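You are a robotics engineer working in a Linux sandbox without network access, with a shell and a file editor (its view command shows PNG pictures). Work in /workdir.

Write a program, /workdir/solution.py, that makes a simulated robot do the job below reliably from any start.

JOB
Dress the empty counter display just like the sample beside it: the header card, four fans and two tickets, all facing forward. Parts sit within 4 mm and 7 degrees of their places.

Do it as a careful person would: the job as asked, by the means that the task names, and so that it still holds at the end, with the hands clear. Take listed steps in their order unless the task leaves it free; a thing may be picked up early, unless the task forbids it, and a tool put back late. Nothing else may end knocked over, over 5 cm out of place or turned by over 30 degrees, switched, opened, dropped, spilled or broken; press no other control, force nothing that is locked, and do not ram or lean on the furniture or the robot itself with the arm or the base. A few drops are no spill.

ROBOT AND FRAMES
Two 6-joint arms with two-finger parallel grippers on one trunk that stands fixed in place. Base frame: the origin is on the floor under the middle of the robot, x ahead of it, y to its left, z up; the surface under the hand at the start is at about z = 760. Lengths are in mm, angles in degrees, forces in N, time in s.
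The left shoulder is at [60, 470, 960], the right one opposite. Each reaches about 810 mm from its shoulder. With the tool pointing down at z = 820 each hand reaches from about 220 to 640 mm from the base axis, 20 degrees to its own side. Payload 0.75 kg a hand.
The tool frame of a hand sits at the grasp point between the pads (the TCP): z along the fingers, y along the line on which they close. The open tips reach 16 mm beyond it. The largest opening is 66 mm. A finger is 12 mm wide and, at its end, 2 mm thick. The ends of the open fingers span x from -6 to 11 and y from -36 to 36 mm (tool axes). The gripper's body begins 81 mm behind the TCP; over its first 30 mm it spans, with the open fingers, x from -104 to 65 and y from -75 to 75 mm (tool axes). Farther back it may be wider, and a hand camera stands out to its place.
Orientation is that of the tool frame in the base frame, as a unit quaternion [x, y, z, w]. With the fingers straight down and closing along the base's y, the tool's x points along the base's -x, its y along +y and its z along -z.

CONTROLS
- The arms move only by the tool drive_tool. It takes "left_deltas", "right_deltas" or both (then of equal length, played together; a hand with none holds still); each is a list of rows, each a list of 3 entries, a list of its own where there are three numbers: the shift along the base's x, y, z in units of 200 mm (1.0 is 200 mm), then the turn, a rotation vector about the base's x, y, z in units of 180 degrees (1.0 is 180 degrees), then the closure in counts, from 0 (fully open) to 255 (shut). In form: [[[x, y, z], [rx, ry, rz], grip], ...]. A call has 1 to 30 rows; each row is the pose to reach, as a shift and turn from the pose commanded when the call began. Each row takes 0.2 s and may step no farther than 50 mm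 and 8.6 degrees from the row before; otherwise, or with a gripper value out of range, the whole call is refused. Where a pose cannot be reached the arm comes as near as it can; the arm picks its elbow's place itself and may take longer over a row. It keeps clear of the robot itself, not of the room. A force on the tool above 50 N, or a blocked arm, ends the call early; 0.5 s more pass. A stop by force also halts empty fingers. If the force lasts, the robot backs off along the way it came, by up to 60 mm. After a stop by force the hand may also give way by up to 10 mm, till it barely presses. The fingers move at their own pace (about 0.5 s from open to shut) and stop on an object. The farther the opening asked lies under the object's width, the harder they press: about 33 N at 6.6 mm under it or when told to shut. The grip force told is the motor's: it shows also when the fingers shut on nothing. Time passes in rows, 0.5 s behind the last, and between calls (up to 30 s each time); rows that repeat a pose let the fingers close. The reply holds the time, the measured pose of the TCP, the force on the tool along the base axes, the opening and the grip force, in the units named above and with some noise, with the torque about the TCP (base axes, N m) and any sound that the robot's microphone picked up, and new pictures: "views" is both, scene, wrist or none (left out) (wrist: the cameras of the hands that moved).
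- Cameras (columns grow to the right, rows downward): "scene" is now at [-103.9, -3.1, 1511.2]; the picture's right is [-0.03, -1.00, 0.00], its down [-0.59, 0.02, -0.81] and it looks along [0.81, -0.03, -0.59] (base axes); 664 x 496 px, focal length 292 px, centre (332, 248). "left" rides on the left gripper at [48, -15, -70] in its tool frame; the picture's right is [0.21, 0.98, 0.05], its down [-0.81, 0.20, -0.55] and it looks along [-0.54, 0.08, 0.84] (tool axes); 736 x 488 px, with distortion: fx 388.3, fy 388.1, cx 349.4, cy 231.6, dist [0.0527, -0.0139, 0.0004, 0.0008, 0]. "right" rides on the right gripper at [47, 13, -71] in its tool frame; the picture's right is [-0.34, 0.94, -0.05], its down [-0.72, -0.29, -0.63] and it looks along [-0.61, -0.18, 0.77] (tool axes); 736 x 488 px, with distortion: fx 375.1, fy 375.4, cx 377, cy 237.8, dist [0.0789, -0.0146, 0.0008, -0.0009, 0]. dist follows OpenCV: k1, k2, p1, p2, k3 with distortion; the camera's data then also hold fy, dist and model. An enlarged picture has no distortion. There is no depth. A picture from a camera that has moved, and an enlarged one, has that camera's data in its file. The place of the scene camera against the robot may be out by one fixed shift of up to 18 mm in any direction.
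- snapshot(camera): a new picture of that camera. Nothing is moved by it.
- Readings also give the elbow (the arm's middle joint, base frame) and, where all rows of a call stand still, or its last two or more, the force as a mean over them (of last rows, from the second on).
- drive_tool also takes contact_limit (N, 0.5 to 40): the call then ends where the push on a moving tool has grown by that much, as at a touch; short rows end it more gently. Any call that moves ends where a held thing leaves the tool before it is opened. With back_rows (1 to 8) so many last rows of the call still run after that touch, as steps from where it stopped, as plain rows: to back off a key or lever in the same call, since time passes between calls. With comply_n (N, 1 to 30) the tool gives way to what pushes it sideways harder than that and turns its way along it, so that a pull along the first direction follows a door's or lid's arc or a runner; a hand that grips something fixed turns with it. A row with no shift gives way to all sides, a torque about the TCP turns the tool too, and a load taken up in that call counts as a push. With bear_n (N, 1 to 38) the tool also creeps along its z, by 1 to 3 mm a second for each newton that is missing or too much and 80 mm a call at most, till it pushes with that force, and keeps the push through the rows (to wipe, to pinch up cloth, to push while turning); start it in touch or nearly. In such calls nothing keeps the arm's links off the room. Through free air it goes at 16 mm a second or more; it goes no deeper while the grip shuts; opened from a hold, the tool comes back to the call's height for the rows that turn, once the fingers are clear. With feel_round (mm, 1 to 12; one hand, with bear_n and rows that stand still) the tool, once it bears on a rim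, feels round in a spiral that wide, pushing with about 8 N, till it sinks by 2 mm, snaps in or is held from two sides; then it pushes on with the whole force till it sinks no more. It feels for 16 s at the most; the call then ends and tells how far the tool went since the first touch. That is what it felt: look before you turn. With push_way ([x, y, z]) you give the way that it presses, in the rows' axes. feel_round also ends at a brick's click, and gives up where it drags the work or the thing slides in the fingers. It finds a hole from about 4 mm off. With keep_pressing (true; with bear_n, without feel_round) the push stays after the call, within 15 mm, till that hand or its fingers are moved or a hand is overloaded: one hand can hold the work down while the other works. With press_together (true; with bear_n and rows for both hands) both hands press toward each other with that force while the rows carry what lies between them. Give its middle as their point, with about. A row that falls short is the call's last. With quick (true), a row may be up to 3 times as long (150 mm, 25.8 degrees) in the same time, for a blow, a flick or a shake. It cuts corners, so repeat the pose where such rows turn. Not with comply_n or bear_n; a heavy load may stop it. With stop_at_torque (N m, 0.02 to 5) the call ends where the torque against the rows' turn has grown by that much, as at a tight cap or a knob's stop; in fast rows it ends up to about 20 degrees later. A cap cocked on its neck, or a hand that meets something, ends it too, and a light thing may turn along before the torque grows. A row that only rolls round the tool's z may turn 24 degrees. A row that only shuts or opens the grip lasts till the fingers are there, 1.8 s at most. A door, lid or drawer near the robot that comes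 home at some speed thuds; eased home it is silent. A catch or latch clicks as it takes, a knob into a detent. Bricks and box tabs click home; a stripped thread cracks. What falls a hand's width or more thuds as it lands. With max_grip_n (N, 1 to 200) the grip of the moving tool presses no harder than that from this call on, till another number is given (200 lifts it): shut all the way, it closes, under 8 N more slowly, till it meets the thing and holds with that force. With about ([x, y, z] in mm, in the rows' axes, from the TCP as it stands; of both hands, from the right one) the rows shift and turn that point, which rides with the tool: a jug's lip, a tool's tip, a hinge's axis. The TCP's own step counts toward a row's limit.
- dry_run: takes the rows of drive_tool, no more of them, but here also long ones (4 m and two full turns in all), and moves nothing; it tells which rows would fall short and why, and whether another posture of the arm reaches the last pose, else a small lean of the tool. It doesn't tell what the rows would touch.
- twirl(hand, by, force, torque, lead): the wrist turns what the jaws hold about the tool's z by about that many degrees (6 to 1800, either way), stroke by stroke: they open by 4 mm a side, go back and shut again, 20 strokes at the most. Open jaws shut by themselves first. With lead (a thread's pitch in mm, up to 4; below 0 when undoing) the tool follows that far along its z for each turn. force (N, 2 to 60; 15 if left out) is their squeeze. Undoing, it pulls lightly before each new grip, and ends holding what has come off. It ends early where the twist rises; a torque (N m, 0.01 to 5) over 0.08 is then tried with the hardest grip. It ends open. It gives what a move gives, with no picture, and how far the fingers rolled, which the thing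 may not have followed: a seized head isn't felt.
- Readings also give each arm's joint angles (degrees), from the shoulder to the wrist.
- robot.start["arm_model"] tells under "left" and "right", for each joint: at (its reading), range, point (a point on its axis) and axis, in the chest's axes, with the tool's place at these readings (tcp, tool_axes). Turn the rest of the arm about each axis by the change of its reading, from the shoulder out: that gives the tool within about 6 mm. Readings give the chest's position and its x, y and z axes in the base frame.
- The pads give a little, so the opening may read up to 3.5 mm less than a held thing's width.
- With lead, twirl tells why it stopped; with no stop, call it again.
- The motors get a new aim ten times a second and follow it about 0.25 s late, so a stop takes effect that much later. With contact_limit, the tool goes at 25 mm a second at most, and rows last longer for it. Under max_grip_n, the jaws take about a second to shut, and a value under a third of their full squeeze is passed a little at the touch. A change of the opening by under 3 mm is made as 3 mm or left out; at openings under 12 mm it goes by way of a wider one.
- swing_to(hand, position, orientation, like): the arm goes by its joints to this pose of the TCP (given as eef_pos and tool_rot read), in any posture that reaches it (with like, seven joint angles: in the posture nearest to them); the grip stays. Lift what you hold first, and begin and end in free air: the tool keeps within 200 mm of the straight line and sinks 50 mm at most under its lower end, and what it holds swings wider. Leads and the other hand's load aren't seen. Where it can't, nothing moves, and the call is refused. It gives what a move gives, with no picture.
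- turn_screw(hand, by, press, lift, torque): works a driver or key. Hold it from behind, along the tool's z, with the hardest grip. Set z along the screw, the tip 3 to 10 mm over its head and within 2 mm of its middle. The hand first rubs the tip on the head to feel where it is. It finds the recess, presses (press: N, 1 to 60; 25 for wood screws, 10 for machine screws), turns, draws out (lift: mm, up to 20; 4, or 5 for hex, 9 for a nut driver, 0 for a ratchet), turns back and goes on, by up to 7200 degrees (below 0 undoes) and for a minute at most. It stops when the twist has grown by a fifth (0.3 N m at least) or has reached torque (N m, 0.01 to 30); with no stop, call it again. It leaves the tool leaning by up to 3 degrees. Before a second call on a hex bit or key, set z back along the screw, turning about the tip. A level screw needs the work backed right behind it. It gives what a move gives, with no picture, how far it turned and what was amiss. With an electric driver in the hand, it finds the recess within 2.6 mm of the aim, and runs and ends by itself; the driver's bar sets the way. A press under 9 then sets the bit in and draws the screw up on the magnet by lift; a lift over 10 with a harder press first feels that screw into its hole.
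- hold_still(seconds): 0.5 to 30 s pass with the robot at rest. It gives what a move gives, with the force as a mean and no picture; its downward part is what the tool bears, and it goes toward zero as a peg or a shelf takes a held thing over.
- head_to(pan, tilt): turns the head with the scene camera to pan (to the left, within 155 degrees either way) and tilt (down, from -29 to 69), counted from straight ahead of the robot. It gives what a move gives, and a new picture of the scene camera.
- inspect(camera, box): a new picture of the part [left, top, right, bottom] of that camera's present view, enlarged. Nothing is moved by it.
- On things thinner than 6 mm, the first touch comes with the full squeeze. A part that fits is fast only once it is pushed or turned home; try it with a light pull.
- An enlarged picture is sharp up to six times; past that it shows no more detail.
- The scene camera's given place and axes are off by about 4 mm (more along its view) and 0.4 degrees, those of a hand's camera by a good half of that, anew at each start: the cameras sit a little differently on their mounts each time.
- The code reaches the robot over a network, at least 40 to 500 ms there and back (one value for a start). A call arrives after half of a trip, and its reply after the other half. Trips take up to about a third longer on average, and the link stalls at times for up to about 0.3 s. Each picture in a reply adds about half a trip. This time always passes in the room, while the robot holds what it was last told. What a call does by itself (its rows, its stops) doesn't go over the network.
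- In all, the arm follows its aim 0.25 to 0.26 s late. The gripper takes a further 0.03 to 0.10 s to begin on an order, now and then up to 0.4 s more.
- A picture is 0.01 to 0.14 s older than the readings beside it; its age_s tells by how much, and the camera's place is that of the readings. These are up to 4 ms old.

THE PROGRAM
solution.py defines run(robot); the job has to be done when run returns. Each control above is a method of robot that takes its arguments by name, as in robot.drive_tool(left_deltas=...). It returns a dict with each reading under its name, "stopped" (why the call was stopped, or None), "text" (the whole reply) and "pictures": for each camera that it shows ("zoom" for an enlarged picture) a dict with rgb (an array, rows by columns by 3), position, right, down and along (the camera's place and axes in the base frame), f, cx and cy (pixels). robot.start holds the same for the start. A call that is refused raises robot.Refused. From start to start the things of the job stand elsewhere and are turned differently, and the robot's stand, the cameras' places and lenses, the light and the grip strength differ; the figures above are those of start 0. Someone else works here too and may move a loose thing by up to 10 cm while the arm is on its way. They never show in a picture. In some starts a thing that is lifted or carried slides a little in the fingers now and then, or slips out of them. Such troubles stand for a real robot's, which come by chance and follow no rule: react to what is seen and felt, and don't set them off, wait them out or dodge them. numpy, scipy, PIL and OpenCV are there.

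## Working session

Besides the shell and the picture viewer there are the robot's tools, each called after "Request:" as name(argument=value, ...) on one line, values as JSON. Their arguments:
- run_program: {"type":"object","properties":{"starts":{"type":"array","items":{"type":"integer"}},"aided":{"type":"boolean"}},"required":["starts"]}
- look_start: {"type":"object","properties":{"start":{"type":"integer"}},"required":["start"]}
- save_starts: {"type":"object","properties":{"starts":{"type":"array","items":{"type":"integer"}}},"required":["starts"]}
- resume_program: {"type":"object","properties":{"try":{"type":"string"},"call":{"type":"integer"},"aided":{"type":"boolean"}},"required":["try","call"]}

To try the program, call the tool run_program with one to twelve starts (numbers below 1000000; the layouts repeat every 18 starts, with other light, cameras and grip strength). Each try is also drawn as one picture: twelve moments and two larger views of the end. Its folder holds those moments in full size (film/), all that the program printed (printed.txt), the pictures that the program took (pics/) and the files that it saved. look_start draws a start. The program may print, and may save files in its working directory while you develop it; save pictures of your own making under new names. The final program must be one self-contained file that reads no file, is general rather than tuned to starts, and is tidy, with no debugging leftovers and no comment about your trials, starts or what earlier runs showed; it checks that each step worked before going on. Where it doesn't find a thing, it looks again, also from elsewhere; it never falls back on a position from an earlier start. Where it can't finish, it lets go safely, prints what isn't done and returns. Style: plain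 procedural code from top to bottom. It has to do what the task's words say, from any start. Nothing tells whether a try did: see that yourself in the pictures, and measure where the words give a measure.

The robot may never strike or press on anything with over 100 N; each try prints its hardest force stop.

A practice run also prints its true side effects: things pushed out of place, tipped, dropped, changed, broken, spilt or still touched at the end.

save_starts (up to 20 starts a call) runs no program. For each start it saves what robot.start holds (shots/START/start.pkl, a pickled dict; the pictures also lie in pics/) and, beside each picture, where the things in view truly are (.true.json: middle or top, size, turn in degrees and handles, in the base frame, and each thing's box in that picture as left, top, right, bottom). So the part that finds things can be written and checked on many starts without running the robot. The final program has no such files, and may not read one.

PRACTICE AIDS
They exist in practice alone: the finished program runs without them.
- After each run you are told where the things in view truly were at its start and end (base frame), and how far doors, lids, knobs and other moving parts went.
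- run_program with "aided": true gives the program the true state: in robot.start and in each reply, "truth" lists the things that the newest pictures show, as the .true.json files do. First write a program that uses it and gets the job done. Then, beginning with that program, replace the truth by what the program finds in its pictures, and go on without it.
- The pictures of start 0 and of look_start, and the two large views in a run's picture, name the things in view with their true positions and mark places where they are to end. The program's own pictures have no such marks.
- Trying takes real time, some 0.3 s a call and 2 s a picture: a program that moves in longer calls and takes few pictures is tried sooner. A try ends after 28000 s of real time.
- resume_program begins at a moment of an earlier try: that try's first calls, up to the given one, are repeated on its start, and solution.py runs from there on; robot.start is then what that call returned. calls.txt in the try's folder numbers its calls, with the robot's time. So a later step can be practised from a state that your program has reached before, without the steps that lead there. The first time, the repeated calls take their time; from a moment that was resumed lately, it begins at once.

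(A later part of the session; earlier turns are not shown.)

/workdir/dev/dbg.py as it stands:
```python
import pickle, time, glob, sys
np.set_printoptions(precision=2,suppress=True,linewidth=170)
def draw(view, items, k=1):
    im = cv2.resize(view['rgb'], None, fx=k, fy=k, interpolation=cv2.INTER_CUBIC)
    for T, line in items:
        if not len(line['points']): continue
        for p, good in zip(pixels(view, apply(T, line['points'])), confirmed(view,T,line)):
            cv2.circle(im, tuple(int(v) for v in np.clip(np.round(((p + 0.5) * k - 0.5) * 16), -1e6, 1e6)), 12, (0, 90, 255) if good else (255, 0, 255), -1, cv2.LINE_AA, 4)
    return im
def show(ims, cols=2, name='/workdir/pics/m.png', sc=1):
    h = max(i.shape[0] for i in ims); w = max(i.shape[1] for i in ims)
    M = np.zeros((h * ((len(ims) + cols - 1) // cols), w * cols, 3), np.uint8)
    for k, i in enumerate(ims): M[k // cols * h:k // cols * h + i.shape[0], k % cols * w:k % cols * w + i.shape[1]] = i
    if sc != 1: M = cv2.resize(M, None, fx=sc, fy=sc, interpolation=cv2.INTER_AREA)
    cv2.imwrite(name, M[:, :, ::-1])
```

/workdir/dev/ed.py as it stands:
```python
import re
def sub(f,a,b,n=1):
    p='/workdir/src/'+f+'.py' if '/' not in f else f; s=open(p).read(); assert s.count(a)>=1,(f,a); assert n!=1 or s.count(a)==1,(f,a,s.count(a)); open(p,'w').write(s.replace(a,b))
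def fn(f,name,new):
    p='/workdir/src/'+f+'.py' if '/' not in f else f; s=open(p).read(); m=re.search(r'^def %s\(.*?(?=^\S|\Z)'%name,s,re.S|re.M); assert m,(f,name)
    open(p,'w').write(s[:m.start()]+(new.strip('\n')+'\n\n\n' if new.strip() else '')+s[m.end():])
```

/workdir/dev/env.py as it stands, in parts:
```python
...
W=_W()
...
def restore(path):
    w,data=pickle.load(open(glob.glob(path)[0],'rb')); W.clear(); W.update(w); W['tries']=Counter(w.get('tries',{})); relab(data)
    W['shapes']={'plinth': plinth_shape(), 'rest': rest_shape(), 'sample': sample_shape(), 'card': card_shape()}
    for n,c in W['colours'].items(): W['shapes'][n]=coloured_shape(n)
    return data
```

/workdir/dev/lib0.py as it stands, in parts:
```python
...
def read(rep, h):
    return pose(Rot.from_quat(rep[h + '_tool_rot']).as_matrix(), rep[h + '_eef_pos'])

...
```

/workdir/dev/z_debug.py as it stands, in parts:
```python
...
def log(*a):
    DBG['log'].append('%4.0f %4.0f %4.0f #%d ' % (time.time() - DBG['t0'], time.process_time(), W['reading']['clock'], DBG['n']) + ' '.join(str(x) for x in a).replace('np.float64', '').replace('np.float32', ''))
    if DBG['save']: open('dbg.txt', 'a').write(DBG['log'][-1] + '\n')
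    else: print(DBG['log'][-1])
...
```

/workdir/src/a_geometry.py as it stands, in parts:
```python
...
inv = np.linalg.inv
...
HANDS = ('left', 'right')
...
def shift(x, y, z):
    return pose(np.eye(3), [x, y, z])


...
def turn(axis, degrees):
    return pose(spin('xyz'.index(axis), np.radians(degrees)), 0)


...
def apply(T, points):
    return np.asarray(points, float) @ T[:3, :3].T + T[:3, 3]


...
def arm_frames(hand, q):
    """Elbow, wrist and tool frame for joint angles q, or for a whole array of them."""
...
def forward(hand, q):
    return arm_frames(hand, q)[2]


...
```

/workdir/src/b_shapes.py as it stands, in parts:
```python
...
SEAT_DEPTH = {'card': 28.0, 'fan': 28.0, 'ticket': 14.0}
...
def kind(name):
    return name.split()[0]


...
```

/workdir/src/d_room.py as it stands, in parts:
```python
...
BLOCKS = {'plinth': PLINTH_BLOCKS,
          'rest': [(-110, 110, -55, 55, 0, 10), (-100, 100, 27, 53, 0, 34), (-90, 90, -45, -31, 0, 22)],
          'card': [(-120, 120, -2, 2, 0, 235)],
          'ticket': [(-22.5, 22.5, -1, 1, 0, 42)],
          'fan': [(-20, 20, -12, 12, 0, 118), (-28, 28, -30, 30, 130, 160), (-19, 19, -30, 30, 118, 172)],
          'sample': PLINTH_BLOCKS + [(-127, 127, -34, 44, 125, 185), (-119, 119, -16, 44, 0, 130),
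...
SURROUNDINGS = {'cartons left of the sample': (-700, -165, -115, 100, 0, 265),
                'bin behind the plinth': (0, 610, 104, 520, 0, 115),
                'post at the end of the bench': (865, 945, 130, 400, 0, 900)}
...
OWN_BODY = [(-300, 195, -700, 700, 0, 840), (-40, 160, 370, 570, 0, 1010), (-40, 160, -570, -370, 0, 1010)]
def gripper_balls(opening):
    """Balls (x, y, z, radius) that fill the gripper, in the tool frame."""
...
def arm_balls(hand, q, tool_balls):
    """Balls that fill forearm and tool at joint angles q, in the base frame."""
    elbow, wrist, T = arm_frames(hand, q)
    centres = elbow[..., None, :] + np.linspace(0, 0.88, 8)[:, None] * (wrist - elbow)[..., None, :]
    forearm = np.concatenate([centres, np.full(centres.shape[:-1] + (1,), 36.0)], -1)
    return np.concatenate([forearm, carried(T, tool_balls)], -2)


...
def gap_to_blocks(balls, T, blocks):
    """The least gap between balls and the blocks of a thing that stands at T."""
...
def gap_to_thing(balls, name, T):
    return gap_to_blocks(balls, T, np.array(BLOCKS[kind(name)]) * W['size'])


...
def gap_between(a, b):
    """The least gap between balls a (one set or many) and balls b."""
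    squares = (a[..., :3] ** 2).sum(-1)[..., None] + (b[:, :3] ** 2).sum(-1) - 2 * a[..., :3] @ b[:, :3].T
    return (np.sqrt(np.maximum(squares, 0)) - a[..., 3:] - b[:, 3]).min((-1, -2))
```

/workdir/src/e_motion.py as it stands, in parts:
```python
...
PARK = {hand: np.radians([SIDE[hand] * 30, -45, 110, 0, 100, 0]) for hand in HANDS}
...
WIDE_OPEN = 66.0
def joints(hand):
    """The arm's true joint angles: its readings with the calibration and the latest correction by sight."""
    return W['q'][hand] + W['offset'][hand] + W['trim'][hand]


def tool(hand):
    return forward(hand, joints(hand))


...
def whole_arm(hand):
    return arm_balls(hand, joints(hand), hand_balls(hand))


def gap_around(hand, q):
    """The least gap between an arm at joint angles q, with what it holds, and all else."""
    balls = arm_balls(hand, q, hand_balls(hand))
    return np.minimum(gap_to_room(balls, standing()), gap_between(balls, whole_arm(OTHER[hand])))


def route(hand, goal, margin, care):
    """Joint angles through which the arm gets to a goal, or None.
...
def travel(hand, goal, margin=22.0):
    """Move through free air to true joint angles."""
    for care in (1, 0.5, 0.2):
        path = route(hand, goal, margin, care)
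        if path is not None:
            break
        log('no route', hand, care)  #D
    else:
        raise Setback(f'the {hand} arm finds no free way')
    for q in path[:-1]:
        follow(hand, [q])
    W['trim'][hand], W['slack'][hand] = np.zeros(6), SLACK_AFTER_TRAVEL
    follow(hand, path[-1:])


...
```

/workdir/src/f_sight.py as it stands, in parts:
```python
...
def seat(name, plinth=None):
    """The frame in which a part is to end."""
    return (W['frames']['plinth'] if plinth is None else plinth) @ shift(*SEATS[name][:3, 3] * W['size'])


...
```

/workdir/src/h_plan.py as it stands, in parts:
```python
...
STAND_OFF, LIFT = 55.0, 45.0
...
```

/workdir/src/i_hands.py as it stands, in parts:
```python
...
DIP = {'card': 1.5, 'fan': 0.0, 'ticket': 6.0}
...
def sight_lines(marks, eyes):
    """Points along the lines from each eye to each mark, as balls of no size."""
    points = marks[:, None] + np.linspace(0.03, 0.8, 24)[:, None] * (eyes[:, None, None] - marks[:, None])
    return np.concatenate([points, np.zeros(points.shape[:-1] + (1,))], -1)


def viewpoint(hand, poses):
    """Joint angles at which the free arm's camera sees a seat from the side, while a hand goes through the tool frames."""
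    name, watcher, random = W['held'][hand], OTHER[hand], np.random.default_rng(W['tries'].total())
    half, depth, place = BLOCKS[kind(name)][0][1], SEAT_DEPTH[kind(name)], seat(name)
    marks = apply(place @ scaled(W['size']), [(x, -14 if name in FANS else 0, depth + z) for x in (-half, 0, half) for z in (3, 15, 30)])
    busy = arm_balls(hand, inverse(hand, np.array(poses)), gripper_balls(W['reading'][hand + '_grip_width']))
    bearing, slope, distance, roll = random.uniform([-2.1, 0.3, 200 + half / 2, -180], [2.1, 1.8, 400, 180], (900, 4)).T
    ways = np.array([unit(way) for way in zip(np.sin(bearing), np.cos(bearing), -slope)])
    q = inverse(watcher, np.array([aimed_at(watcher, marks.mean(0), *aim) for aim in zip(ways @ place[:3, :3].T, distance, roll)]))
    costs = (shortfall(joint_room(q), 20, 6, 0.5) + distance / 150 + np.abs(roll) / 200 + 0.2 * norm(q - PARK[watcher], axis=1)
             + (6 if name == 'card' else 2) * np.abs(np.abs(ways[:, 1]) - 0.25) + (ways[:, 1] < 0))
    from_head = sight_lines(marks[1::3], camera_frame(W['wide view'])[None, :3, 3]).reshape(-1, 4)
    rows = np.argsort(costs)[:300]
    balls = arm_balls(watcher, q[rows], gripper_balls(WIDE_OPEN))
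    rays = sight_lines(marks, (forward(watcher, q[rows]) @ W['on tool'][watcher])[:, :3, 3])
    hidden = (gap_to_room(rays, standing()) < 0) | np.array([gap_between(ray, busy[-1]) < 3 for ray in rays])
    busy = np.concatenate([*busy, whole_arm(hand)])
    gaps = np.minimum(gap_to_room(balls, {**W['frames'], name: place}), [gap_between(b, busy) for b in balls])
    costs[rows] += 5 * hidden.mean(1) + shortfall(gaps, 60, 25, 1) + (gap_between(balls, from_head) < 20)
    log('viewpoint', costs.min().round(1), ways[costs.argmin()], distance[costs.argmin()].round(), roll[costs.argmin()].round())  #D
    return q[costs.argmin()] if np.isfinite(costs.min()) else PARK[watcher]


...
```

```bash
cd /workdir && cat dev/env.py; ls runs/029_start214/*.pkl | tail -20; awk '$2>895 && $2<945' runs/029_start214/calls.txt; tail -60 runs/029_start214/trace.txt | head -5 | cut -c1-300; cat src/d_room.py; cat dev/go.py
```

```text
import glob,json
for f in sorted(glob.glob('/workdir/src/*.py'))+['/workdir/dev/z_debug.py','/workdir/dev/dbg.py']: exec(compile(open(f).read(),f,'exec'))
DBG['save']=False
class _W(dict):
    def __missing__(s,k):
        if k=='tries': return Counter()
        raise KeyError(k)
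W=_W()
def loadpic(path):
    d=json.load(open(path[:-4]+'.json')); d['rgb']=cv2.imread(path)[:,:,::-1]; return d
def relab(o):
    if isinstance(o,dict):
        if 'rgb' in o and 'centre' in o: o['lab']=cv2.GaussianBlur(to_lab(o['rgb']),(0,0),0.7)
    elif isinstance(o,list):
        for v in o: relab(v)
def restore(path):
    w,data=pickle.load(open(glob.glob(path)[0],'rb')); W.clear(); W.update(w); W['tries']=Counter(w.get('tries',{})); relab(data)
    W['shapes']={'plinth': plinth_shape(), 'rest': rest_shape(), 'sample': sample_shape(), 'card': card_shape()}
    for n,c in W['colours'].items(): W['shapes'][n]=coloured_shape(n)
    return data
runs/029_start214/k120_stock.pkl
runs/029_start214/k121_look.pkl
runs/029_start214/k122_hold.pkl
runs/029_start214/k123_hold.pkl
runs/029_start214/k124_look.pkl
runs/029_start214/k125_look.pkl
runs/029_start214/k126_hold.pkl
runs/029_start214/k127_hold.pkl
runs/029_start214/k128_look.pkl
runs/029_start214/k129_look.pkl
runs/029_start214/k130_hold.pkl
runs/029_start214/k131_setback.pkl
runs/029_start214/k133_stock.pkl
runs/029_start214/k133_watch.pkl
runs/029_start214/k134_watch.pkl
runs/029_start214/k135_watch.pkl
runs/029_start214/k136_watch.pkl
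runs/029_start214/k137_watch.pkl
runs/029_start214/k138_watch.pkl
runs/029_start214/k141_stock.pkl
523 895.5 s drive_tool
524 896.3 s swing_to
525 896.5 s snapshot
526 896.6 s inspect
527 900.2 s drive_tool
528 905.8 s drive_tool
529 909.2 s drive_tool
530 910.4 s drive_tool
531 915.8 s drive_tool
532 918.1 s drive_tool
533 920.5 s drive_tool
534 922.6 s drive_tool
535 929.2 s drive_tool
536 931.4 s drive_tool
537 932.2 s swing_to
538 934.1 s drive_tool
539 937.9 s drive_tool
540 938.8 s swing_to
541 938.9 s inspect
542 939.4 s inspect
770 l step [  6.12  14.04   4.13   5.73  -6.89 -18.35] miss [ 0.07  0.21 -0.39  0.18  0.12  0.07] mm [-1.08  0.89 -0.59] lead [-0.01 -0.71  0.03  0.06 -0.01  0.19]
780 r step [ 62.54  72.7    9.32 134.   -55.49  97.89] miss [-0.25 -0.98  0.06  0.43 -0.32 -0.01] mm [-3.66  1.93 -7.94] lead [ 0.37  0.46 -0.08 -0.23  0.2   0.2 ]
783 l step [ 4.71  8.97 -6.97  4.35 -3.18 -2.19] miss [ 0.06 -0.05  0.11  0.53  0.12 -0.5 ] mm [-0.62  0.17 -1.52] lead [ 0.03 -0.53 -0.2   0.15  0.05  0.22]
784 l step [ 0.06  0.78 -0.16  0.64  0.13 -1.07] miss [-0.03  0.07  0.09 -0.2   0.09 -0.01] mm [ 0.6  -0.92  1.28] lead [ 0.07 -0.57 -0.14  0.41  0.11 -0.03]
787 l step [ 0.07  0.43 -0.32 -0.2   0.17 -0.13] miss [-0.02 -0.21  0.   -0.22 -0.06  0.11] mm [ 0.12  0.1  -1.23] lead [ 0.05 -0.52 -0.08  0.31  0.16 -0.03]
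# ---------------------------------------------------------------- free room around the things

PLINTH_BLOCKS = [(-140, 140, -55, 55, 0, 12), (-140, 140, -55, -33, 0, 26), (-125, 125, -22, 14, 0, 40),
                 (-126, 126, 37, 51, 0, 40)]
BLOCKS = {'plinth': PLINTH_BLOCKS,
          'rest': [(-110, 110, -55, 55, 0, 10), (-100, 100, 27, 53, 0, 34), (-90, 90, -45, -31, 0, 22)],
          'card': [(-120, 120, -2, 2, 0, 235)],
          'ticket': [(-22.5, 22.5, -1, 1, 0, 42)],
          'fan': [(-20, 20, -12, 12, 0, 118), (-28, 28, -30, 30, 130, 160), (-19, 19, -30, 30, 118, 172)],
          'sample': PLINTH_BLOCKS + [(-127, 127, -34, 44, 125, 185), (-119, 119, -16, 44, 0, 130),
                                     (-89, 89, -39, -37, 0, 54), (-120, 120, 40, 48, 0, 247),
                                     (-75, 75, 40, 50, 240, 295)]}
SURROUNDINGS = {'cartons left of the sample': (-700, -165, -115, 100, 0, 265),
                'bin behind the plinth': (0, 610, 104, 520, 0, 115),
                'post at the end of the bench': (865, 945, 130, 400, 0, 900)}
BENCH_EDGE = -255.0
OWN_BODY = [(-300, 195, -700, 700, 0, 840), (-40, 160, 370, 570, 0, 1010), (-40, 160, -570, -370, 0, 1010)]


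def gripper_balls(opening):
    """Balls (x, y, z, radius) that fill the gripper, in the tool frame."""
    balls = [(x, y, -97, 17) for x in (-10, 20) for y in np.linspace(-58, 58, 7)]
    balls += [(x, y, z, 17) for x, z in ((-75, -97), (-90, -97), (-75, -120), (-90, -120), (-45, -125)) for y in (-7, 7)]
    balls += [(49, y, -73, 12) for y in (-12, 12)] + [(0, 0, z, 36) for z in (-135, -165, -200)]
    balls += [(20, k * (opening / 2 + 12), -64, 14) for k in (1, -1)]
    for s in (3, 8, 14, 20, 27, 35, 45, 56, 70):
        half = min(1 + 0.16 * s, 10)
        r = max(half, 2.5)
        balls += [(x, k * (opening / 2 + half), TIP[2] - s, r) for k in (1, -1)
                  for x in np.linspace(r - 1.5 - 0.36 * s, 8.7 + 0.25 * s - r, 3)]
    return np.array(balls)


def part_balls(name):
    """Balls that fill a part, in its own frame."""
    if kind(name) == 'fan':
        balls = [(x, 0, z, 14) for x in (-8, 8) for z in range(12, 118, 16)] + [(0, y, 145, 31) for y in (-10, 10)]
    else:
        x0, x1, _, half, _, top = BLOCKS[kind(name)][0]
        count = 11 if name == 'card' else 5
        balls = [(x, 0, z, half) for x in np.linspace(x0, x1, count) for z in np.linspace(0, top, count)]
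    return np.array(balls) * W['size']


def carried(T, balls):
    """Balls moved by one frame or by each of an array of frames."""
    centres = balls[:, :3] @ np.swapaxes(T[..., :3, :3], -1, -2) + T[..., None, :3, 3]
    return np.concatenate([centres, np.broadcast_to(balls[:, 3:], centres.shape[:-1] + (1,))], -1)


def arm_balls(hand, q, tool_balls):
    """Balls that fill forearm and tool at joint angles q, in the base frame."""
    elbow, wrist, T = arm_frames(hand, q)
    centres = elbow[..., None, :] + np.linspace(0, 0.88, 8)[:, None] * (wrist - elbow)[..., None, :]
    forearm = np.concatenate([centres, np.full(centres.shape[:-1] + (1,), 36.0)], -1)
    return np.concatenate([forearm, carried(T, tool_balls)], -2)


def hand_balls(hand):
    """Balls that fill a gripper as it is now and what it holds, in the tool frame."""
    balls = gripper_balls(W['reading'][hand + '_grip_width'])
    if W['held'][hand]:
        balls = np.concatenate([balls, carried(W['in hand'][hand], part_balls(W['held'][hand]))])
    return balls


def gap_to_blocks(balls, T, blocks):
    """The least gap between balls and the blocks of a thing that stands at T."""
    local = np.moveaxis((balls[..., :3] - T[:3, 3]) @ T[:3, :3], -1, 0).astype(np.float32)
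    nearest = np.inf
    for block in np.reshape(blocks, (-1, 3, 2)).tolist():
        beyond = [np.maximum(low - v, v - high) for v, (low, high) in zip(local, block)]
        inside = np.minimum(np.maximum.reduce(beyond), 0)
        nearest = np.minimum(nearest, np.sqrt(sum(np.maximum(d, 0) ** 2 for d in beyond)) + inside)
    return (nearest - balls[..., 3]).min(-1)


def gap_to_thing(balls, name, T):
    return gap_to_blocks(balls, T, np.array(BLOCKS[kind(name)]) * W['size'])


def gap_to_room(balls, frames):
    """The least gap between balls and the bench, its surroundings and the things at the given frames."""
    gaps = [(balls[..., 2] - balls[..., 3]).min(-1) - W['level'], gap_to_blocks(balls, np.eye(4), OWN_BODY),
            gap_to_blocks(balls, frames['sample'], list(SURROUNDINGS.values()))]
    return np.min(gaps + [gap_to_thing(balls, name, T) for name, T in frames.items()], axis=0)


def gap_between(a, b):
    """The least gap between balls a (one set or many) and balls b."""
    squares = (a[..., :3] ** 2).sum(-1)[..., None] + (b[:, :3] ** 2).sum(-1) - 2 * a[..., :3] @ b[:, :3].T
    return (np.sqrt(np.maximum(squares, 0)) - a[..., 3:] - b[:, 3]).min((-1, -2))


run=guarded(run)
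```

```bash
cd /workdir && cat src/a_geometry.py src/b_shapes.py
```

```text
"""Dress the empty counter display like the sample: header card, four fans and two tickets.

The things are found by fitting simple solid models to the edges in the pictures.  The arms are first
calibrated on what stands on the bench.  Each part is then taken by its faces, passed from hand to hand
where reach or grip call for it, lined up over its seat by sight, lowered, let go and checked.
Lengths are in mm.  A thing's own axes are x to the right, y to the back and z up, seen from its front.
"""
import functools
import itertools
import re
from collections import Counter
from contextlib import suppress

import cv2
import numpy as np
from scipy.ndimage import map_coordinates
from scipy.sparse.csgraph import dijkstra
from scipy.spatial import ConvexHull
from scipy.spatial.transform import Rotation

inv = np.linalg.inv
norm = np.linalg.norm

W = {}  # all that is known of the robot and the bench; filled by wake()


class Setback(Exception):
    """A step did not work out."""


# ---------------------------------------------------------------- frames and arm kinematics

HANDS = ('left', 'right')
OTHER = {'left': 'right', 'right': 'left'}
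SIDE = {'left': 1.0, 'right': -1.0}
SHOULDER = {'left': np.array([60.0, 470.0, 960.0]), 'right': np.array([60.0, -470.0, 960.0])}
UPPER_ARM, FOREARM, WRIST_TO_TCP, BEND = 305.9, 300.0, 199.75, np.radians(11.23)
LIMITS = np.radians([[-120, 120], [-95, 65], [24, 162], [-166, 166], [12, 120], [-166, 166]])
TIP, PINCH = np.array([2.5, 0.0, 16.0]), np.array([2.5, 0.0, 12.0])


def unit(v):
    return np.asarray(v, float) / norm(v)


def pose(R, p):
    T = np.eye(4)
    T[:3, :3], T[:3, 3] = R, p
    return T


def shift(x, y, z):
    return pose(np.eye(3), [x, y, z])


def spin(axis, angle):
    """Rotation matrices about a coordinate axis (0, 1 or 2), for angles in radians."""
    angle = np.asarray(angle, float)
    R = np.zeros(angle.shape + (3, 3))
    i, j = (axis + 1) % 3, (axis + 2) % 3
    R[..., axis, axis] = 1
    R[..., i, i] = R[..., j, j] = np.cos(angle)
    R[..., j, i] = np.sin(angle)
    R[..., i, j] = -R[..., j, i]
    return R


def turn(axis, degrees):
    return pose(spin('xyz'.index(axis), np.radians(degrees)), 0)


def twist(x):
    """The frame for a shift (mm) and a rotation vector (degrees)."""
    return pose(cv2.Rodrigues(np.radians(np.asarray(x[3:6], float)))[0], x[:3])


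def untwist(T):
    return np.r_[T[:3, 3], np.degrees(Rotation.from_matrix(T[:3, :3]).as_rotvec())]


def scaled(s):
    return np.diag([s, s, s, 1.0])


def apply(T, points):
    return np.asarray(points, float) @ T[:3, :3].T + T[:3, 3]


def between(A, B, t):
    return A @ twist(t * untwist(inv(A) @ B))


def apart(A, B):
    """Distance (mm) and angle (degrees) between two frames."""
    d = untwist(inv(A) @ B)
    return norm(d[:3]), norm(d[3:])


def arm_frames(hand, q):
    """Elbow, wrist and tool frame for joint angles q, or for a whole array of them."""
    q = np.asarray(q, float)
    R = spin(2, q[..., 0])
    elbow = SHOULDER[hand] + (R @ spin(1, q[..., 1] + BEND))[..., 2] * UPPER_ARM
    R = R @ spin(1, q[..., 1] + q[..., 2])
    wrist = elbow + R[..., 2] * FOREARM
    R = R @ spin(2, q[..., 3]) @ spin(1, q[..., 4]) @ spin(2, q[..., 5])
    T = np.zeros(q.shape[:-1] + (4, 4))
    T[..., :3, :3], T[..., :3, 3], T[..., 3, 3] = R, wrist + R[..., 2] * WRIST_TO_TCP, 1
    return elbow, wrist, T


def forward(hand, q):
    return arm_frames(hand, q)[2]


def inverse(hand, T):
    """Joint angles, elbow up, for one tool frame or an array of them."""
    w = T[..., :3, 3] - WRIST_TO_TCP * T[..., :3, 2] - SHOULDER[hand]
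    fold = np.arccos(np.clip(((w ** 2).sum(-1) - UPPER_ARM ** 2 - FOREARM ** 2) / (2 * UPPER_ARM * FOREARM), -1, 1))
    waist = np.arctan2(w[..., 1], w[..., 0])
    lean = (np.arctan2(np.hypot(w[..., 0], w[..., 1]), w[..., 2])
            - np.arctan2(FOREARM * np.sin(fold), UPPER_ARM + FOREARM * np.cos(fold)))
    M = np.swapaxes(spin(2, waist) @ spin(1, lean + fold), -1, -2) @ T[..., :3, :3]
    return np.stack([waist, lean - BEND, fold + BEND, np.arctan2(M[..., 1, 2], M[..., 0, 2]),
                     np.arccos(np.clip(M[..., 2, 2], -1, 1)), np.arctan2(M[..., 2, 1], -M[..., 2, 0])], -1)


def joint_room(q):
    """Degrees left to the nearest joint limit; below zero the pose is out of reach."""
    return np.degrees(np.minimum(q - LIMITS[:, 0], LIMITS[:, 1] - q).min(-1))


# ---------------------------------------------------------------- shapes of the things, at their nominal size

BENCH_COLOUR = (50, 70, 55)
FLOOR = 12.0
SEATS = {'card': shift(0, 44, FLOOR),
         'fan 1': shift(-99, -4, FLOOR), 'fan 2': shift(-33, -4, FLOOR),
         'fan 3': shift(33, -4, FLOOR), 'fan 4': shift(99, -4, FLOOR),
         'ticket 1': shift(-66, -37.9, FLOOR), 'ticket 2': shift(66, -37.9, FLOOR)}
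SEAT_DEPTH = {'card': 28.0, 'fan': 28.0, 'ticket': 14.0}
BASES = ('plinth', 'rest')
FANS = [name for name in SEATS if name.startswith('fan')]
TICKETS = [name for name in SEATS if name.startswith('ticket')]


def kind(name):
    return name.split()[0]


def box(x0, x1, y0, y1, z0, z1):
    return np.array(list(itertools.product((x0, x1), (y0, y1), (z0, z1))), float)


def rounded(width, depth, radius, z):
    """The corners of a level rectangle with rounded corners."""
    return np.array([[sx * (width / 2 - radius) + radius * np.cos(a), sy * (depth / 2 - radius) + radius * np.sin(a), z]
                     for k, (sx, sy) in enumerate([(1, 1), (-1, 1), (-1, -1), (1, -1)])
                     for a in np.linspace(k, k + 1, 3) * np.pi / 2])


def drum(profile, z, sides=32):
    """The corners of a round body along y, from its (radius, y) profile."""
    return np.array([[r * np.cos(a), y, z + r * np.sin(a)] for r, y in profile
                     for a in np.arange(sides) * 2 * np.pi / sides])


def solid(points, colour, lit=None):
    """A convex solid with the colour of its upright and of its upturned faces.  Without a colour it only hides."""
    points = np.array(points, float)
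    hull = ConvexHull(points)
    planes = hull.equations
    edges = [np.delete(hull.simplices[i], k) for i in range(len(planes)) for k, j in enumerate(hull.neighbors[i])
             if j > i and planes[i, :3] @ planes[j, :3] < 0.999]
    colour = np.full(3, np.nan) if colour is None else np.array(colour, float)
    return {'points': points, 'edges': np.array(edges), 'colour': colour,
            'lit': np.minimum(1.4 * colour, 255) if lit is None else np.array(lit, float),
            'planes': planes[np.unique(np.round(planes, 3) + 0.0, axis=0, return_index=True)[1]]}


def moved(solids, T):
    return [solid(apply(T, s['points']), s['colour'], s['lit']) for s in solids]


def plinth_shape():
    wall, rim = (165, 163, 155), (250, 250, 250)
    solids = [solid(box(-140, 140, -43.3, 55.2, 0, FLOOR), wall, (190, 188, 182)),
              solid(box(-140, 140, -55, -43.3, 0, 23.7), wall, rim),
              solid(box(-139.5, 139.5, -55.3, -55, 0.3, 23.4), (140, 50, 30))]
    for seat, outer, inner, thick, mouth, gap in (('card', 125.5, 121.2, 6.4, 3.25, 2.4),
                                                  ('ticket 1', 26.2, 23.4, 4.4, 2.3, 1.4),
                                                  ('ticket 2', 26.2, 23.4, 4.4, 2.3, 1.4)):
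        top = SEAT_DEPTH[kind(seat)]
        for k in (1, -1):
            lead_in = [[x, k * y, z] for x in (-inner, inner)
                       for y, z in ((mouth, 0), (mouth, top), (gap, top - 1.6), (gap, 0))]
            solids += moved([solid(box(-inner, inner, k * mouth, k * thick, 0, top), wall, rim),
                             solid(box(k * inner, k * outer, -thick, thick, 0, top), wall, rim),
                             solid(lead_in, (90, 88, 85), rim)], SEATS[seat])
    for seat in FANS:
        for profile, colour in (([(0, 0), (0, 28), (3.1, 28), (3.1, 0)], wall),
                                ([(3.1, 0), (3.1, 28), (5.1, 26), (5.1, 0)], (115, 113, 108))):
            rings = apply(SEATS[seat], [rounded(51.5 - 2 * d, 35.5 - 2 * d, 7.4 - d, z) for d, z in profile])
            solids += [solid(np.concatenate([rings[:, i], rings[:, i - 1]]), colour, rim) for i in range(12)]
        solids.append(solid(apply(SEATS[seat], box(-21, 21, -13, 13, 0, 0.2)), (115, 113, 108), (115, 113, 108)))
    return solids


def rest_shape():
    return [solid(box(*size), (110, 70, 35), (175, 120, 75)) for size in (
        (-110, 110, -55, 55, 0, 9.6), (-100, 100, 27.5, 37.5, 9.6, 33.8), (-100, 100, 42.5, 52.5, 9.6, 33.8),
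        (-90, 90, -45, -39.7, 9.6, 21.8), (-90, 90, -36.9, -31.6, 9.6, 21.8))]


def card_shape():
    return [solid(box(-120, 120, -1.95, 2, 0, 235), (160, 120, 80)),
            solid(box(-120, 120, -2, -1.95, 0, 183.3), (200, 190, 170)),
            solid(box(-120, 120, -2, -1.95, 183.3, 235), (215, 85, 35))]


def ticket_shape(colour):
    return [solid(box(-22.5, 22.5, -1, 1, 0, 42), colour)]


def fan_shape(colour):
    grey = (115, 115, 125)
    handle = [rounded(39.7 - 2 * d, 24 - 2 * d, 4.3, z) for d, z in ((1.7, 0), (0, 2), (0, 111.2), (2.2, 117.8))]
    return [solid(np.concatenate(handle), colour),
            solid(drum([(28, -20.9), (28, 27), (25.5, 29.5)], 145), colour),
            solid(drum([(28, -20.9), (28, -28.2), (26.7, -29.5)], 145), grey),
            solid(drum([(22, -29.6), (22, -28.5)], 145, 24), (35, 30, 30)),
            solid(box(-19.95, 19.95, -7, 7, 9.8, 94.8), grey),
            solid(drum([(6, -12.3), (6, 0)], 74.6, 10), grey)]


def sample_shape():
    solids = plinth_shape() + moved(card_shape(), SEATS['card'])
    solids.append(solid(box(-75, 75, 44, 48, 240, 295), None))
    for seat in FANS:
        solids += moved(fan_shape((150, 145, 135))[1:4] + fan_shape(None)[:1], SEATS[seat])
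    for seat in TICKETS:
        solids += moved(ticket_shape(None), SEATS[seat])
    return solids


def fingertips_shape(opening):
    tips = [solid([[x, k * (opening / 2 + y), z] for xs, ys, z in (((-1.3, 8.7), (0.06, 1.86), 15.8), ((-13.4, 16.5), (3.2, 15.3), -20.2))
                   for x in xs for y in ys], (0, 0, 0)) for k in (1, -1)]
    return tips + [solid(box(-16, 26, k * (opening / 2 - 3), k * (opening / 2 + 16), -23, -18), None) for k in (1, -1)]


def gripper_shape(opening):
    half = opening / 2
    parts = [box(-27, 37, -77, 77, -114, -82), box(-106, -30, -24, 24, -137, -79), box(38, 62, -24, 24, -84, -60),
             box(-35, 35, -38, 38, -230, -110)]
    for k in (1, -1):
        parts += [box(-15, 37, k * (half + 1), k * (half + 24), -82, -48),
                  [[x, k * (half + y), z] for xs, ys, z in (((-4, 9.5), (-0.3, 3), 16.5), ((-25, 34), (2, 36), -81))
                   for x in xs for y in ys]]
    return [solid(points, None) for points in parts]
```

```bash
cd /workdir/dev && export OMP_NUM_THREADS=1 OPENBLAS_NUM_THREADS=1; awk '$1>890 && $1<945' ../runs/029_start214/trace.txt | cut -c1-250; cat > t60.py <<'E'
exec(open('env.py').read())
np.set_printoptions(precision=1,suppress=True,linewidth=200)
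restore('../runs/029_start214/k131_setback.pkl')
for h in HANDS:
    print(h,np.degrees(joints(h)),tool(h)[:3,3],W['reading'][h+'_ft_force'],W['reading'][h+'_wrist_torque'],W['reading'][h+'_elbow'], arm_frames(h,joints(h))[:2])
    print(tool(h)[:3,:3].T)
b=whole_arm('left')
print('to other',gap_between(b,whole_arm('right')))
print('bench',(b[:,2]-b[:,3]).min()-W['level'])
for n,T in W['frames'].items(): print(n,gap_to_thing(b,n,T).round(1),T[:3,3])
for k,v in SURROUNDINGS.items(): print(k,gap_to_blocks(b,W['frames']['sample'],[v]))
print(gap_to_blocks(b,np.eye(4),OWN_BODY))
print(W['reading']['text'])
E
python3 t60.py
```

```text
896 l step [ 63.41 -67.62  24.13  70.64  28.1  132.31] miss [ 0.44  0.97  0.24 -0.28  0.16  0.54] mm [-1.92 -1.3   4.16] lead [ 0.01 -0.69  0.03  0.12 -0.1  -0.13]
900 r step [ 0.   -8.26 -1.4  -3.25 -5.6   8.52] miss [ 0.03 -0.35  0.06  0.14  0.05 -0.24] mm [ 0.48  0.38 -3.13] lead [ 0.02 -0.49 -0.15 -0.05 -0.01 -0.05]
906 r step [  31.65  -15.94    1.33 -148.82  -18.8   147.94] miss [ 0.06  0.45  0.04 -0.62  0.01  0.69] mm [-0.96  0.26  2.79] lead [ 0.03 -0.79 -0.11  0.02  0.02 -0.17]
909 r step [ -17.18   43.4   -22.27 -101.7     5.61   90.42] miss [-0.14 -0.34 -0.3   0.41  0.04 -0.48] mm [-2.37  0.56 -4.96] lead [ 0.07 -0.4  -0.09 -0.29  0.02  0.18]
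916 l step [-26.67  77.65 -44.37 -29.81 -26.57  19.16] miss [-0.33 -0.36 -0.66  0.01  0.13 -0.15] mm [-1.77  3.05 -7.14] lead [ 0.28  0.13  0.17 -0.02 -0.02  0.14]
920 r step [ 0.   -6.14  1.16  3.41 -2.85 -5.32] miss [ 0.1   0.32 -0.63  0.52  0.37 -0.51] mm [-1.03 -0.97 -0.83] lead [-0.02 -0.69 -0.27 -0.08  0.04 -0.06]
923 r step [  1.4  -22.22   9.4   12.44  -4.98 -16.57] miss [ 0.03  0.23  0.03 -0.27  0.25  0.13] mm [-0.18 -0.14  1.35] lead [-0.02 -0.69 -0.27 -0.08  0.04 -0.06]
931 r step [ -89.19  -63.04    7.36  111.03   56.85 -125.87] miss [ 2.08  0.85  0.59 -0.63 -0.78  1.83] mm [-5.83 -0.23  4.78] lead [-0.   -0.5  -0.25 -0.22  0.17  0.  ]
934 l step [  6.13  -3.26  -9.39 -12.83  11.29  -3.68] miss [ 0.19  0.11  1.93 -0.55 -0.2   0.25] mm [ 3.04 -0.67  9.34] lead [ 0.08 -0.18 -0.22 -0.01  0.04  0.06]
938 l step [ 23.83 -74.29  39.29  70.46  14.84 -23.22] miss [ 0.7  -0.22  2.1  -0.12 -1.63 -1.42] mm [-1.22 -2.4   9.76] lead [ 0.19 -0.08  0.46 -0.28 -0.06  0.19]
left [  0.2  32.6  82.1 -58.4  73.6  27.3] [554.2 308.8 940.1] [5.9, -1.2, -1.5] [-0.04, 0.67, -0.67] [274.0, 466.0, 1177.9] (array([ 272. ,  470.8, 1180.6]), array([ 544.4,  471.9, 1055. ]))
[[-1.   0.  -0.1]
 [ 0.1  0.6 -0.8]
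 [ 0.  -0.8 -0.6]]
right [  57.9   47.    91.5 -126.6   51.6  147.4] [491.  -18.8 866. ] [-0.7, -0.4, -0.6] [0.07, -0.2, -0.07] [199.2, -249.1, 1119.1] (array([ 198. , -249.7, 1121.3]), array([303.8, -81. , 896.9]))
[[-0.1 -0.  -1. ]
 [-0.3  0.9 -0. ]
 [ 0.9  0.3 -0.2]]
to other 260.96574118565405
bench 143.01066999752095
plinth 204.1 [511.8  15.8 758.4]
sample -0.3 [449.6 312.3 758.5]
fan 1 150.4 [478.9 103.9 769.9]
fan 2 203.0 [498.4  44.4 769.8]
fan 3 257.8 [500.5 -15.2 805.2]
fan 4 318.9 [537.5 -74.7 769.7]
card 141.0 [551.5  28.8 769.8]
rest 481.1 [ 517.9 -277.8  758.5]
ticket 1 259.2 [458.1  64.1 769.8]
ticket 2 348.5 [497.2 -55.  769.7]
cartons left of the sample 9.579235076904297
bin behind the plinth 28.180803298950195
post at the end of the bench 811.80859375
168.0242919921875
clock: 918.1
left_eef_pos: [545.0, 304.1, 924.3]
left_tool_rot: [0.055, 0.9, -0.431, 0.026]
left_ft_force: [5.9, -1.2, -1.5]
left_wrist_torque: [-0.04, 0.67, -0.67]
left_grip_width: 65.7
left_gripper_force: 0.0
left_joint angles: [1.2, 33.3, 0.0, 82.1, 54.3, 73.6, -26.6]
left_elbow: [274.0, 466.0, 1177.9]
right_eef_pos: [492.7, -19.6, 867.9]
right_tool_rot: [-0.124, 0.741, 0.099, 0.652]
right_ft_force: [-0.7, -0.4, -0.6]
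right_wrist_torque: [0.07, -0.2, -0.07]
right_grip_width: 37.8
right_gripper_force: 20.3
right_joint angles: [57.8, 47.4, 0.0, 91.3, -127.6, 52.9, 147.2]
right_elbow: [199.2, -249.1, 1119.1]
left joints allow a turn about the tool's z of: [140.0, -200.0]
chest position: [0.1, -0.2, 960.1]
chest axes: [[1.0, 0.0, -0.0004], [0.0, 1.0, 0.0001], [0.0004, -0.0001, 1.0]]
head pan, tilt: [5.0, 48.0]
stops so far: 1, the hardest at 61 N
stopped in row 9 (left hand): the force on the tool passed its limit at 61 N (the readings are from after the stop); the commanded pose is now the measured one
```

```bash
cd /workdir/dev && export OMP_NUM_THREADS=1 OPENBLAS_NUM_THREADS=1; cat > t60.py <<'E'
exec(open('env.py').read())
np.set_printoptions(precision=1,suppress=True,linewidth=200)
restore('../runs/029_start214/k131_setback.pkl')
print({h:(np.degrees(W['offset'][h]),np.degrees(W['trim'][h])) for h in HANDS})
qs=joints('left').copy()
W['q']['left']=PARK['left']-W['offset']['left']
hand='right';name='fan 3'
half, depth, dip = BLOCKS[kind(name)][0][1] * W['size'], SEAT_DEPTH[kind(name)] * W['size'], DIP[kind(name)]
def at(end, x, y, z, tilt):
        return (seat(name) @ shift(end * (half + x), y, depth + z) @ turn('y', end * tilt) @ shift(-end * half, 0, 0)
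                @ inv(W['in hand'][hand]))
end=1
g=viewpoint(hand, [tool(hand), at(end, 0, 0, -depth, 0) @ shift(0, 0, -STAND_OFF), at(end, 0, 0, 6, 0)])
print('goal',np.degrees(g),gap_around('left',g),forward('left',g)[:3,3])
p=route('left',g,22,1)
print(np.degrees(p))
for a,b in zip([joints('left'),*p],p):
    q=np.linspace(a,b,12); print(gap_around('left',q)); print(forward('left',q)[:,:3,3].T)
print(np.degrees(qs))
S=W['frames']['sample']
b=arm_balls('left',qs,gripper_balls(66))
gs=np.array([gap_to_thing(x[None],'sample',S) for x in b]); i=gs.argsort()[:4]
print(gs[i],apply(inv(S),b[i,:3]),apply(inv(forward('left',qs)),b[i,:3]))
E
python3 t60.py; ls ../runs/029_start214/film; ls ../runs/029_start214/pics | tail -30
```

```text
{'left': (array([ 1.4, -0.6, -0.1, -4.1,  0.1,  0.7]), array([0., 0., 0., 0., 0., 0.])), 'right': (array([ 0.1, -0.5,  0.2,  1. , -1.5,  0.1]), array([0., 0., 0., 0., 0., 0.]))}
   0    1  918 #0 viewpoint 4.4 [ 0.9 -0.1 -0.4] 342.0 73.0
goal [ -8.9  33.5  97.  -77.7  76.3  34.2] -36.72233581542969 [477.4 212.3 920.2]
[[  3.6  31.6  65.7 -29.7  73.4  19.3]
 [ -8.9  33.5  97.  -77.7  76.3  34.2]]
[122.  123.3 113.  105.5  96.6  83.5  66.1  44.7  19.3  22.8  22.4  31.9]
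[[ 193.   232.6  273.8  315.9  358.3  400.3  441.2  480.3  517.   550.6  580.5  606. ]
 [ 546.8  549.7  549.9  547.1  541.1  531.7  518.9  502.8  483.5  461.3  436.6  409.7]
 [1148.1 1152.6 1153.1 1149.6 1142.  1130.2 1114.1 1094.  1069.7 1041.7 1009.9  974.7]]
[ 31.9  37.1  30.8  18.7   6.6  -5.8 -15.4 -13.6 -21.7 -19.9 -33.2 -36.7]
[[606.  594.9 583.1 570.9 558.4 545.9 533.5 521.4 509.6 498.3 487.6 477.4]
 [409.7 385.8 363.  341.2 320.7 301.4 283.3 266.5 251.  236.8 223.9 212.3]
 [974.7 964.3 955.3 947.7 941.4 936.2 932.1 928.7 926.  923.8 921.9 920.2]]
[  0.2  32.6  82.1 -58.4  73.6  27.3]
[-0.3  6.6 15.7 18.1] [[-40.4  59.2 227.6]
 [-53.5  64.2 208.2]
 [-28.9  80.1 282. ]
 [ -9.2  79.6 252.5]] [[ 49. -12. -73.]
 [ 49.  12. -73.]
 [ 20. -58. -97.]
 [ 20. -45. -64.]]
00_0s.png
01_41s.png
02_73s.png
03_113s.png
04_173s.png
05_245s.png
06_305s.png
07_425s.png
08_597s.png
09_784s.png
10_878s.png
11_1025s.png
609_zoom.json
609_zoom.png
612_right.json
612_right.png
613_left.json
613_left.png
614_zoom.json
614_zoom.png
617_right.json
617_right.png
618_left.json
618_left.png
619_zoom.json
619_zoom.png
622_right.json
622_right.png
623_left.json
623_left.png
624_zoom.json
624_zoom.png
627_right.json
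627_right.png
628_left.json
628_left.png
629_zoom.json
629_zoom.png
641_zoom.json
641_zoom.png
642_zoom.json
642_zoom.png
```

```bash
cd /workdir && python3 - <<'E'
exec(open('/workdir/dev/ed.py').read())
sub('i_hands',"""    rows = np.argsort(costs)[:300]
    balls = arm_balls(watcher, q[rows], gripper_balls(WIDE_OPEN))
    rays = sight_lines(marks, (forward(watcher, q[rows]) @ W['on tool'][watcher])[:, :3, 3])
""","""    rows = np.argsort(costs)[:400]
    q, costs = q[rows], costs[rows]
    ways, distance, roll = ways[rows], distance[rows], roll[rows]  #D
    balls = arm_balls(watcher, q, gripper_balls(WIDE_OPEN))
    rays = sight_lines(marks, (forward(watcher, q) @ W['on tool'][watcher])[:, :3, 3])
""")
sub('i_hands',"    costs[rows] += 5 * hidden","    costs += 5 * hidden")
sub('e_motion',"""    for care in (1, 0.5, 0.2):
        path = route""","""    if gap_around(hand, goal) < 4:  #D
        log('TIGHT GOAL', hand, gap_around(hand, goal))  #D
    for care in (1, 0.5, 0.2):
        path = route""")
E
dev/lg 029_start204 'near|track|viewpoint|access|meeting| fit ' | awk '$1>690 && $1<960' | cut -c1-150
```

```text
 691 #99 STOCK {'f2': ((0.9), (0.9)), 'f4': ((1.3), (0.7)), 'cd': ((1.0), (0.2)), 't1': ((0.7), (0.1)), 't2': ((0.4), (0.3))}
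 691 #99 PICK fan 3 4.5 right A60/20v 0
 701 #100 before [3.26 2.79 -10.26 -0.64 -0.29 0.1 ]
 702 #101 before [1.59 -0.44 1.37 -0.35 0.08 -0.15]
 704 #101 at [-0.5 -1.25 0.11 0.25 -0.17 -0.07]
 705 #101 shut 23.8 24.7
 708 #102 hold right fan 3 23.8 [-0.94 0.34 0.73 -0.61 -0.37 -0.46]
 708 #102 PASS fan 3 3.8 A60/20v B95/0v
 712 #103 hold right fan 3 23.8 [-0.07 0. -0.12 0.1 0.16 0.04]
 720 #104 before [-5.69 -2.14 -9.1 0.2 -1.32 -0.5 ]
 721 #105 before [-1.19 -0.83 1.24 0.15 -0.32 -0.23]
 725 #105 at [0.23 2.81 -1.01 -0.06 0.12 0.2 ]
 727 #105 shut 40.2 41.0
 738 #106 hold left fan 3 40.2 [0.43 -0.39 0.14 0.25 0.27 -0.04]
 753 #107 watch [-2.18 -16.21 37.45 -0.95 0.65 -1.18] [-0.63 -0.17 0.75 0.6 0.64 0.33]
 757 #108 watch [-0.37 0.1 34.05 -0. 0.2 -0.05] [-0.1 0.15 0.1 -0.23 0.02 -0.07]
 760 #108 line [-0.42 -0.16 32. 0.02 0.15 0.05]
 766 #108 in [1.23 -0.52 25.69 0.72 0.12 0.16]
 766 #109 watch [1.6 -0.78 25.97 0.71 -0.03 0.3 ] [-0.13 0.11 0.11 -0.17 0.09 -0.08]
 769 #110 watch [2.62 -0.2 42.95 0.81 -0.57 0.42] [-0.17 -0.26 0.15 0.02 0. -0.23]
 774 #111 watch [-0.92 -0.81 33.89 -0.37 0.48 -0.09] [0.55 0.04 -0.55 0.01 0.3 0.11]
 777 #111 line [0.04 -0.46 32.62 -0.32 0.09 -0.1 ]
 784 #111 in [1.75 -0.97 25.9 0.94 0.07 0.08]
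 784 #112 watch [1.13 -0.74 26.01 1.07 0.26 -0.04] [-0.36 0.19 0.39 -0.01 -0.14 0.16]
 787 #113 watch [3.5 -0.23 42.98 1.5 -0.52 0.19] [-0.2 -0.22 0.17 -0.07 -0. -0.28]
 792 #114 watch [-1.89 -1.08 32.35 -0.31 0.55 -0.17] [0.57 0.03 -0.59 0.03 0.3 0.13]
 796 #114 line [0.32 1.22 32.34 0.13 -0.21 0.14]
 802 #114 in [2.77 -0.22 27.03 0.87 0.01 -0.02]
 802 #115 watch [2.19 0.3 27.23 1.05 0.14 -0.13] [-0.38 0.17 0.43 0.07 -0.17 0.18]
 806 #116 watch [4.54 1.36 46.44 1.19 -0.58 0.14] [-0.21 -0.21 0.17 -0.09 0.03 -0.28]
 812 #117 watch [-1.24 -0.95 32.82 -0.2 0.53 0.07] [0.6 0.01 -0.59 0.08 0.28 0.14]
 816 #117 line [1.36 -0.29 34.06 0.15 -0.35 -0.07]
 822 #117 in [2.47 -0.27 26.99 1.02 0.26 0.04]
 822 #118 watch [1.93 0.21 27.05 1.18 0.39 -0.04] [-0.5 0.21 0.5 -0.01 -0.12 0.14]
 825 #119 watch [5.22 0.15 43.24 0.99 -0.15 -0.31] [0.36 -0.2 -0.41 -0.05 0.31 -0.13]
 829 #120 watch [-0.54 0.51 32.79 0.06 0.52 -0.29] [-0.21 0.15 0.3 0.08 -0.25 0.17]
 829 #120 line [-0.54 0.51 32.79 0.06 0.52 -0.29]
 837 #120 in [1.27 -0.2 26.49 0.89 0.32 -0.01]
 837 #121 watch [1.14 -0.9 26.29 0.59 0.32 -0.06] [-0.08 0.05 0.04 -0.01 0.34 0.01]
 840 #122 watch [0.92 -1.06 43.38 0.45 -0.04 0.23] [0.31 -0.19 -0.34 0.01 0.28 -0.09]
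 843 #123 watch [-0.88 -0.3 33.95 0.33 0.25 -0.12] [-0.15 0.1 0.2 0.06 -0.18 0.16]
 846 #123 line [0.79 -0.59 33.3 -0.04 -0.02 0.05]
 852 #123 in [2.33 -0.18 26.82 0.56 -0.11 -0.1 ]
 852 #124 watch [2.09 -0.4 27.14 0.55 -0.15 -0.06] [-0.17 0.08 0.15 -0.04 0.09 -0.06]
 855 #124 SETBACK the fan 3 does not go into its seat
 871 #127 STOCK {'f2': ((1.3), (0.9)), 'f4': ((1.7), (1.0)), 'cd': ((1.0), (0.2)), 't1': ((0.6), (0.3)), 't2': ((0.3), (0.5))}
 889 #128 watch [-7.06 -16.75 35.41 -4.64 0.96 0.15] [3.11 -0.15 2.26 -0.18 4.68 -0.03]
 893 #129 watch [0.38 0. 35.21 0.02 0.06 -0.16] [-0.04 -0.04 0.03 0.03 -0. 0.06]
 896 #129 line [0.25 -0.46 33.68 -0.12 0.07 -0.03]
 903 #129 in [-0.28 1.44 22.61 0.67 -0.09 0.31]
 903 #130 watch [-0.19 1.16 22.62 0.56 -0.26 0.18] [0.06 0.03 -0.08 -0.05 0.11 -0.12]
 906 #130 down [0.15 4.92 22.35 2.46 0.03 0.75]
 926 #133 STOCK {'f2': ((0.9), (0.9)), 'f3': ((1.3), (0.7)), 'f4': ((1.4), (0.8)), 'cd': ((1.0), (0.2)), 't1': ((0.6), (0.2)), 't2': ((0.2), (0.5))}
 926 #133 PICK fan 1 7.4 left A78/30^ 0
 935 #134 before [0.34 -9.52 -23.88 0.34 0.46 -0.07]
 937 #135 before [-0.74 0.12 -1.15 -0.52 -0.16 0.07]
 941 #135 at [0.32 0.15 3.89 0.3 0.49 0.03]
 942 #135 shut 23.8 24.7
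 945 #136 hold left fan 1 23.8 [-0.23 0.09 0.05 -0.61 0.09 -0.17]
 945 #136 PASS fan 1 7.2 A80/30^ B95/-20v
 949 #137 hold left fan 1 23.8 [-0.01 -0.28 -0.1 0.48 -0.14 0.35]
```

```bash
cd /workdir && for s in 201 208 213 211; do echo == $s; dev/sb 029_start$s 3 0; done
```

```text
== 201
 316 #44 hold right fan 1 25.1 [0.33 -0.02 0.37 0.54 -0.02 -0.07]
 316 #44 PASS fan 1 2.6 A59/0^ B95/-20v
 319 #44 STOP stopped in row 6 (right hand): the held thing left the tool; the commanded pose is now the measured one []
 319 #44 SETBACK stopped in row 6 (right hand): the held thing left the tool; the commanded pose is now the measured one
 329 #44 fit s/ph 0.98(1896) s/t1 0.98(51) | ph 0.94 t1 0.96
 329 #45 MISSING ['ticket 2']
 329 #45 fit s/rt 0.85(615) s/cd 0.99(1096) | rt 0.83 cd 0.97
 329 #46 fit s/f1 0.17(507) | f1 0.13
 329 #47 MISSING ['fan 1']
== 208
 352 #50 fit l/f4 0.67(377) s/f4 0.88(290) | f4 0.62
 352 #51 hold left fan 4 23.4 [-2.24 0.04 17.08 -0.44 -0.62 0.22]
 356 #51 STOP stopped in row 4 (left hand): the held thing left the tool; the commanded pose is now the measured one []
 356 #51 SETBACK stopped in row 4 (left hand): the held thing left the tool; the commanded pose is now the measured one
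--
 364 #53 fit s/f1 0.88(431) | f1 0.76
 364 #54 fit s/f2 0.84(488) | f2 0.69
 364 #55 fit s/f3 0.91(384) | f3 0.82
 364 #56 MISSING ['fan 4']
== 213
 490 #72 at [-0.44 0.38 -0.86 0.22 0.11 -0.08]
 491 #72 shut 24.5 25.3
 494 #72 STOP stopped in row 8 (right hand): the held thing left the tool; the commanded pose is now the measured one []
 494 #72 SETBACK stopped in row 8 (right hand): the held thing left the tool; the commanded pose is now the measured one
 503 #72 fit | ph 0.93 f3 0.85 f4 0.86 t1 1.00 t2 1.00
 503 #73 fit s/rt 0.87(579) s/cd 0.99(1069) | rt 0.83 cd 0.98
 503 #74 fit s/f1 0.33(624) | f1 0.23
 503 #75 MISSING ['fan 1']
== 211
 819 #109 fit r/f2 0.92(208) s/f2 0.80(374) | f2 0.84
 819 #110 hold right fan 2 39.5 [-0.77 -0.06 0.21 0.17 0.75 -0.07]
 830 #110 fit l/f2 0.35(225) | f2 0.25
 830 #111 SETBACK the fan 2 is not where it was
```

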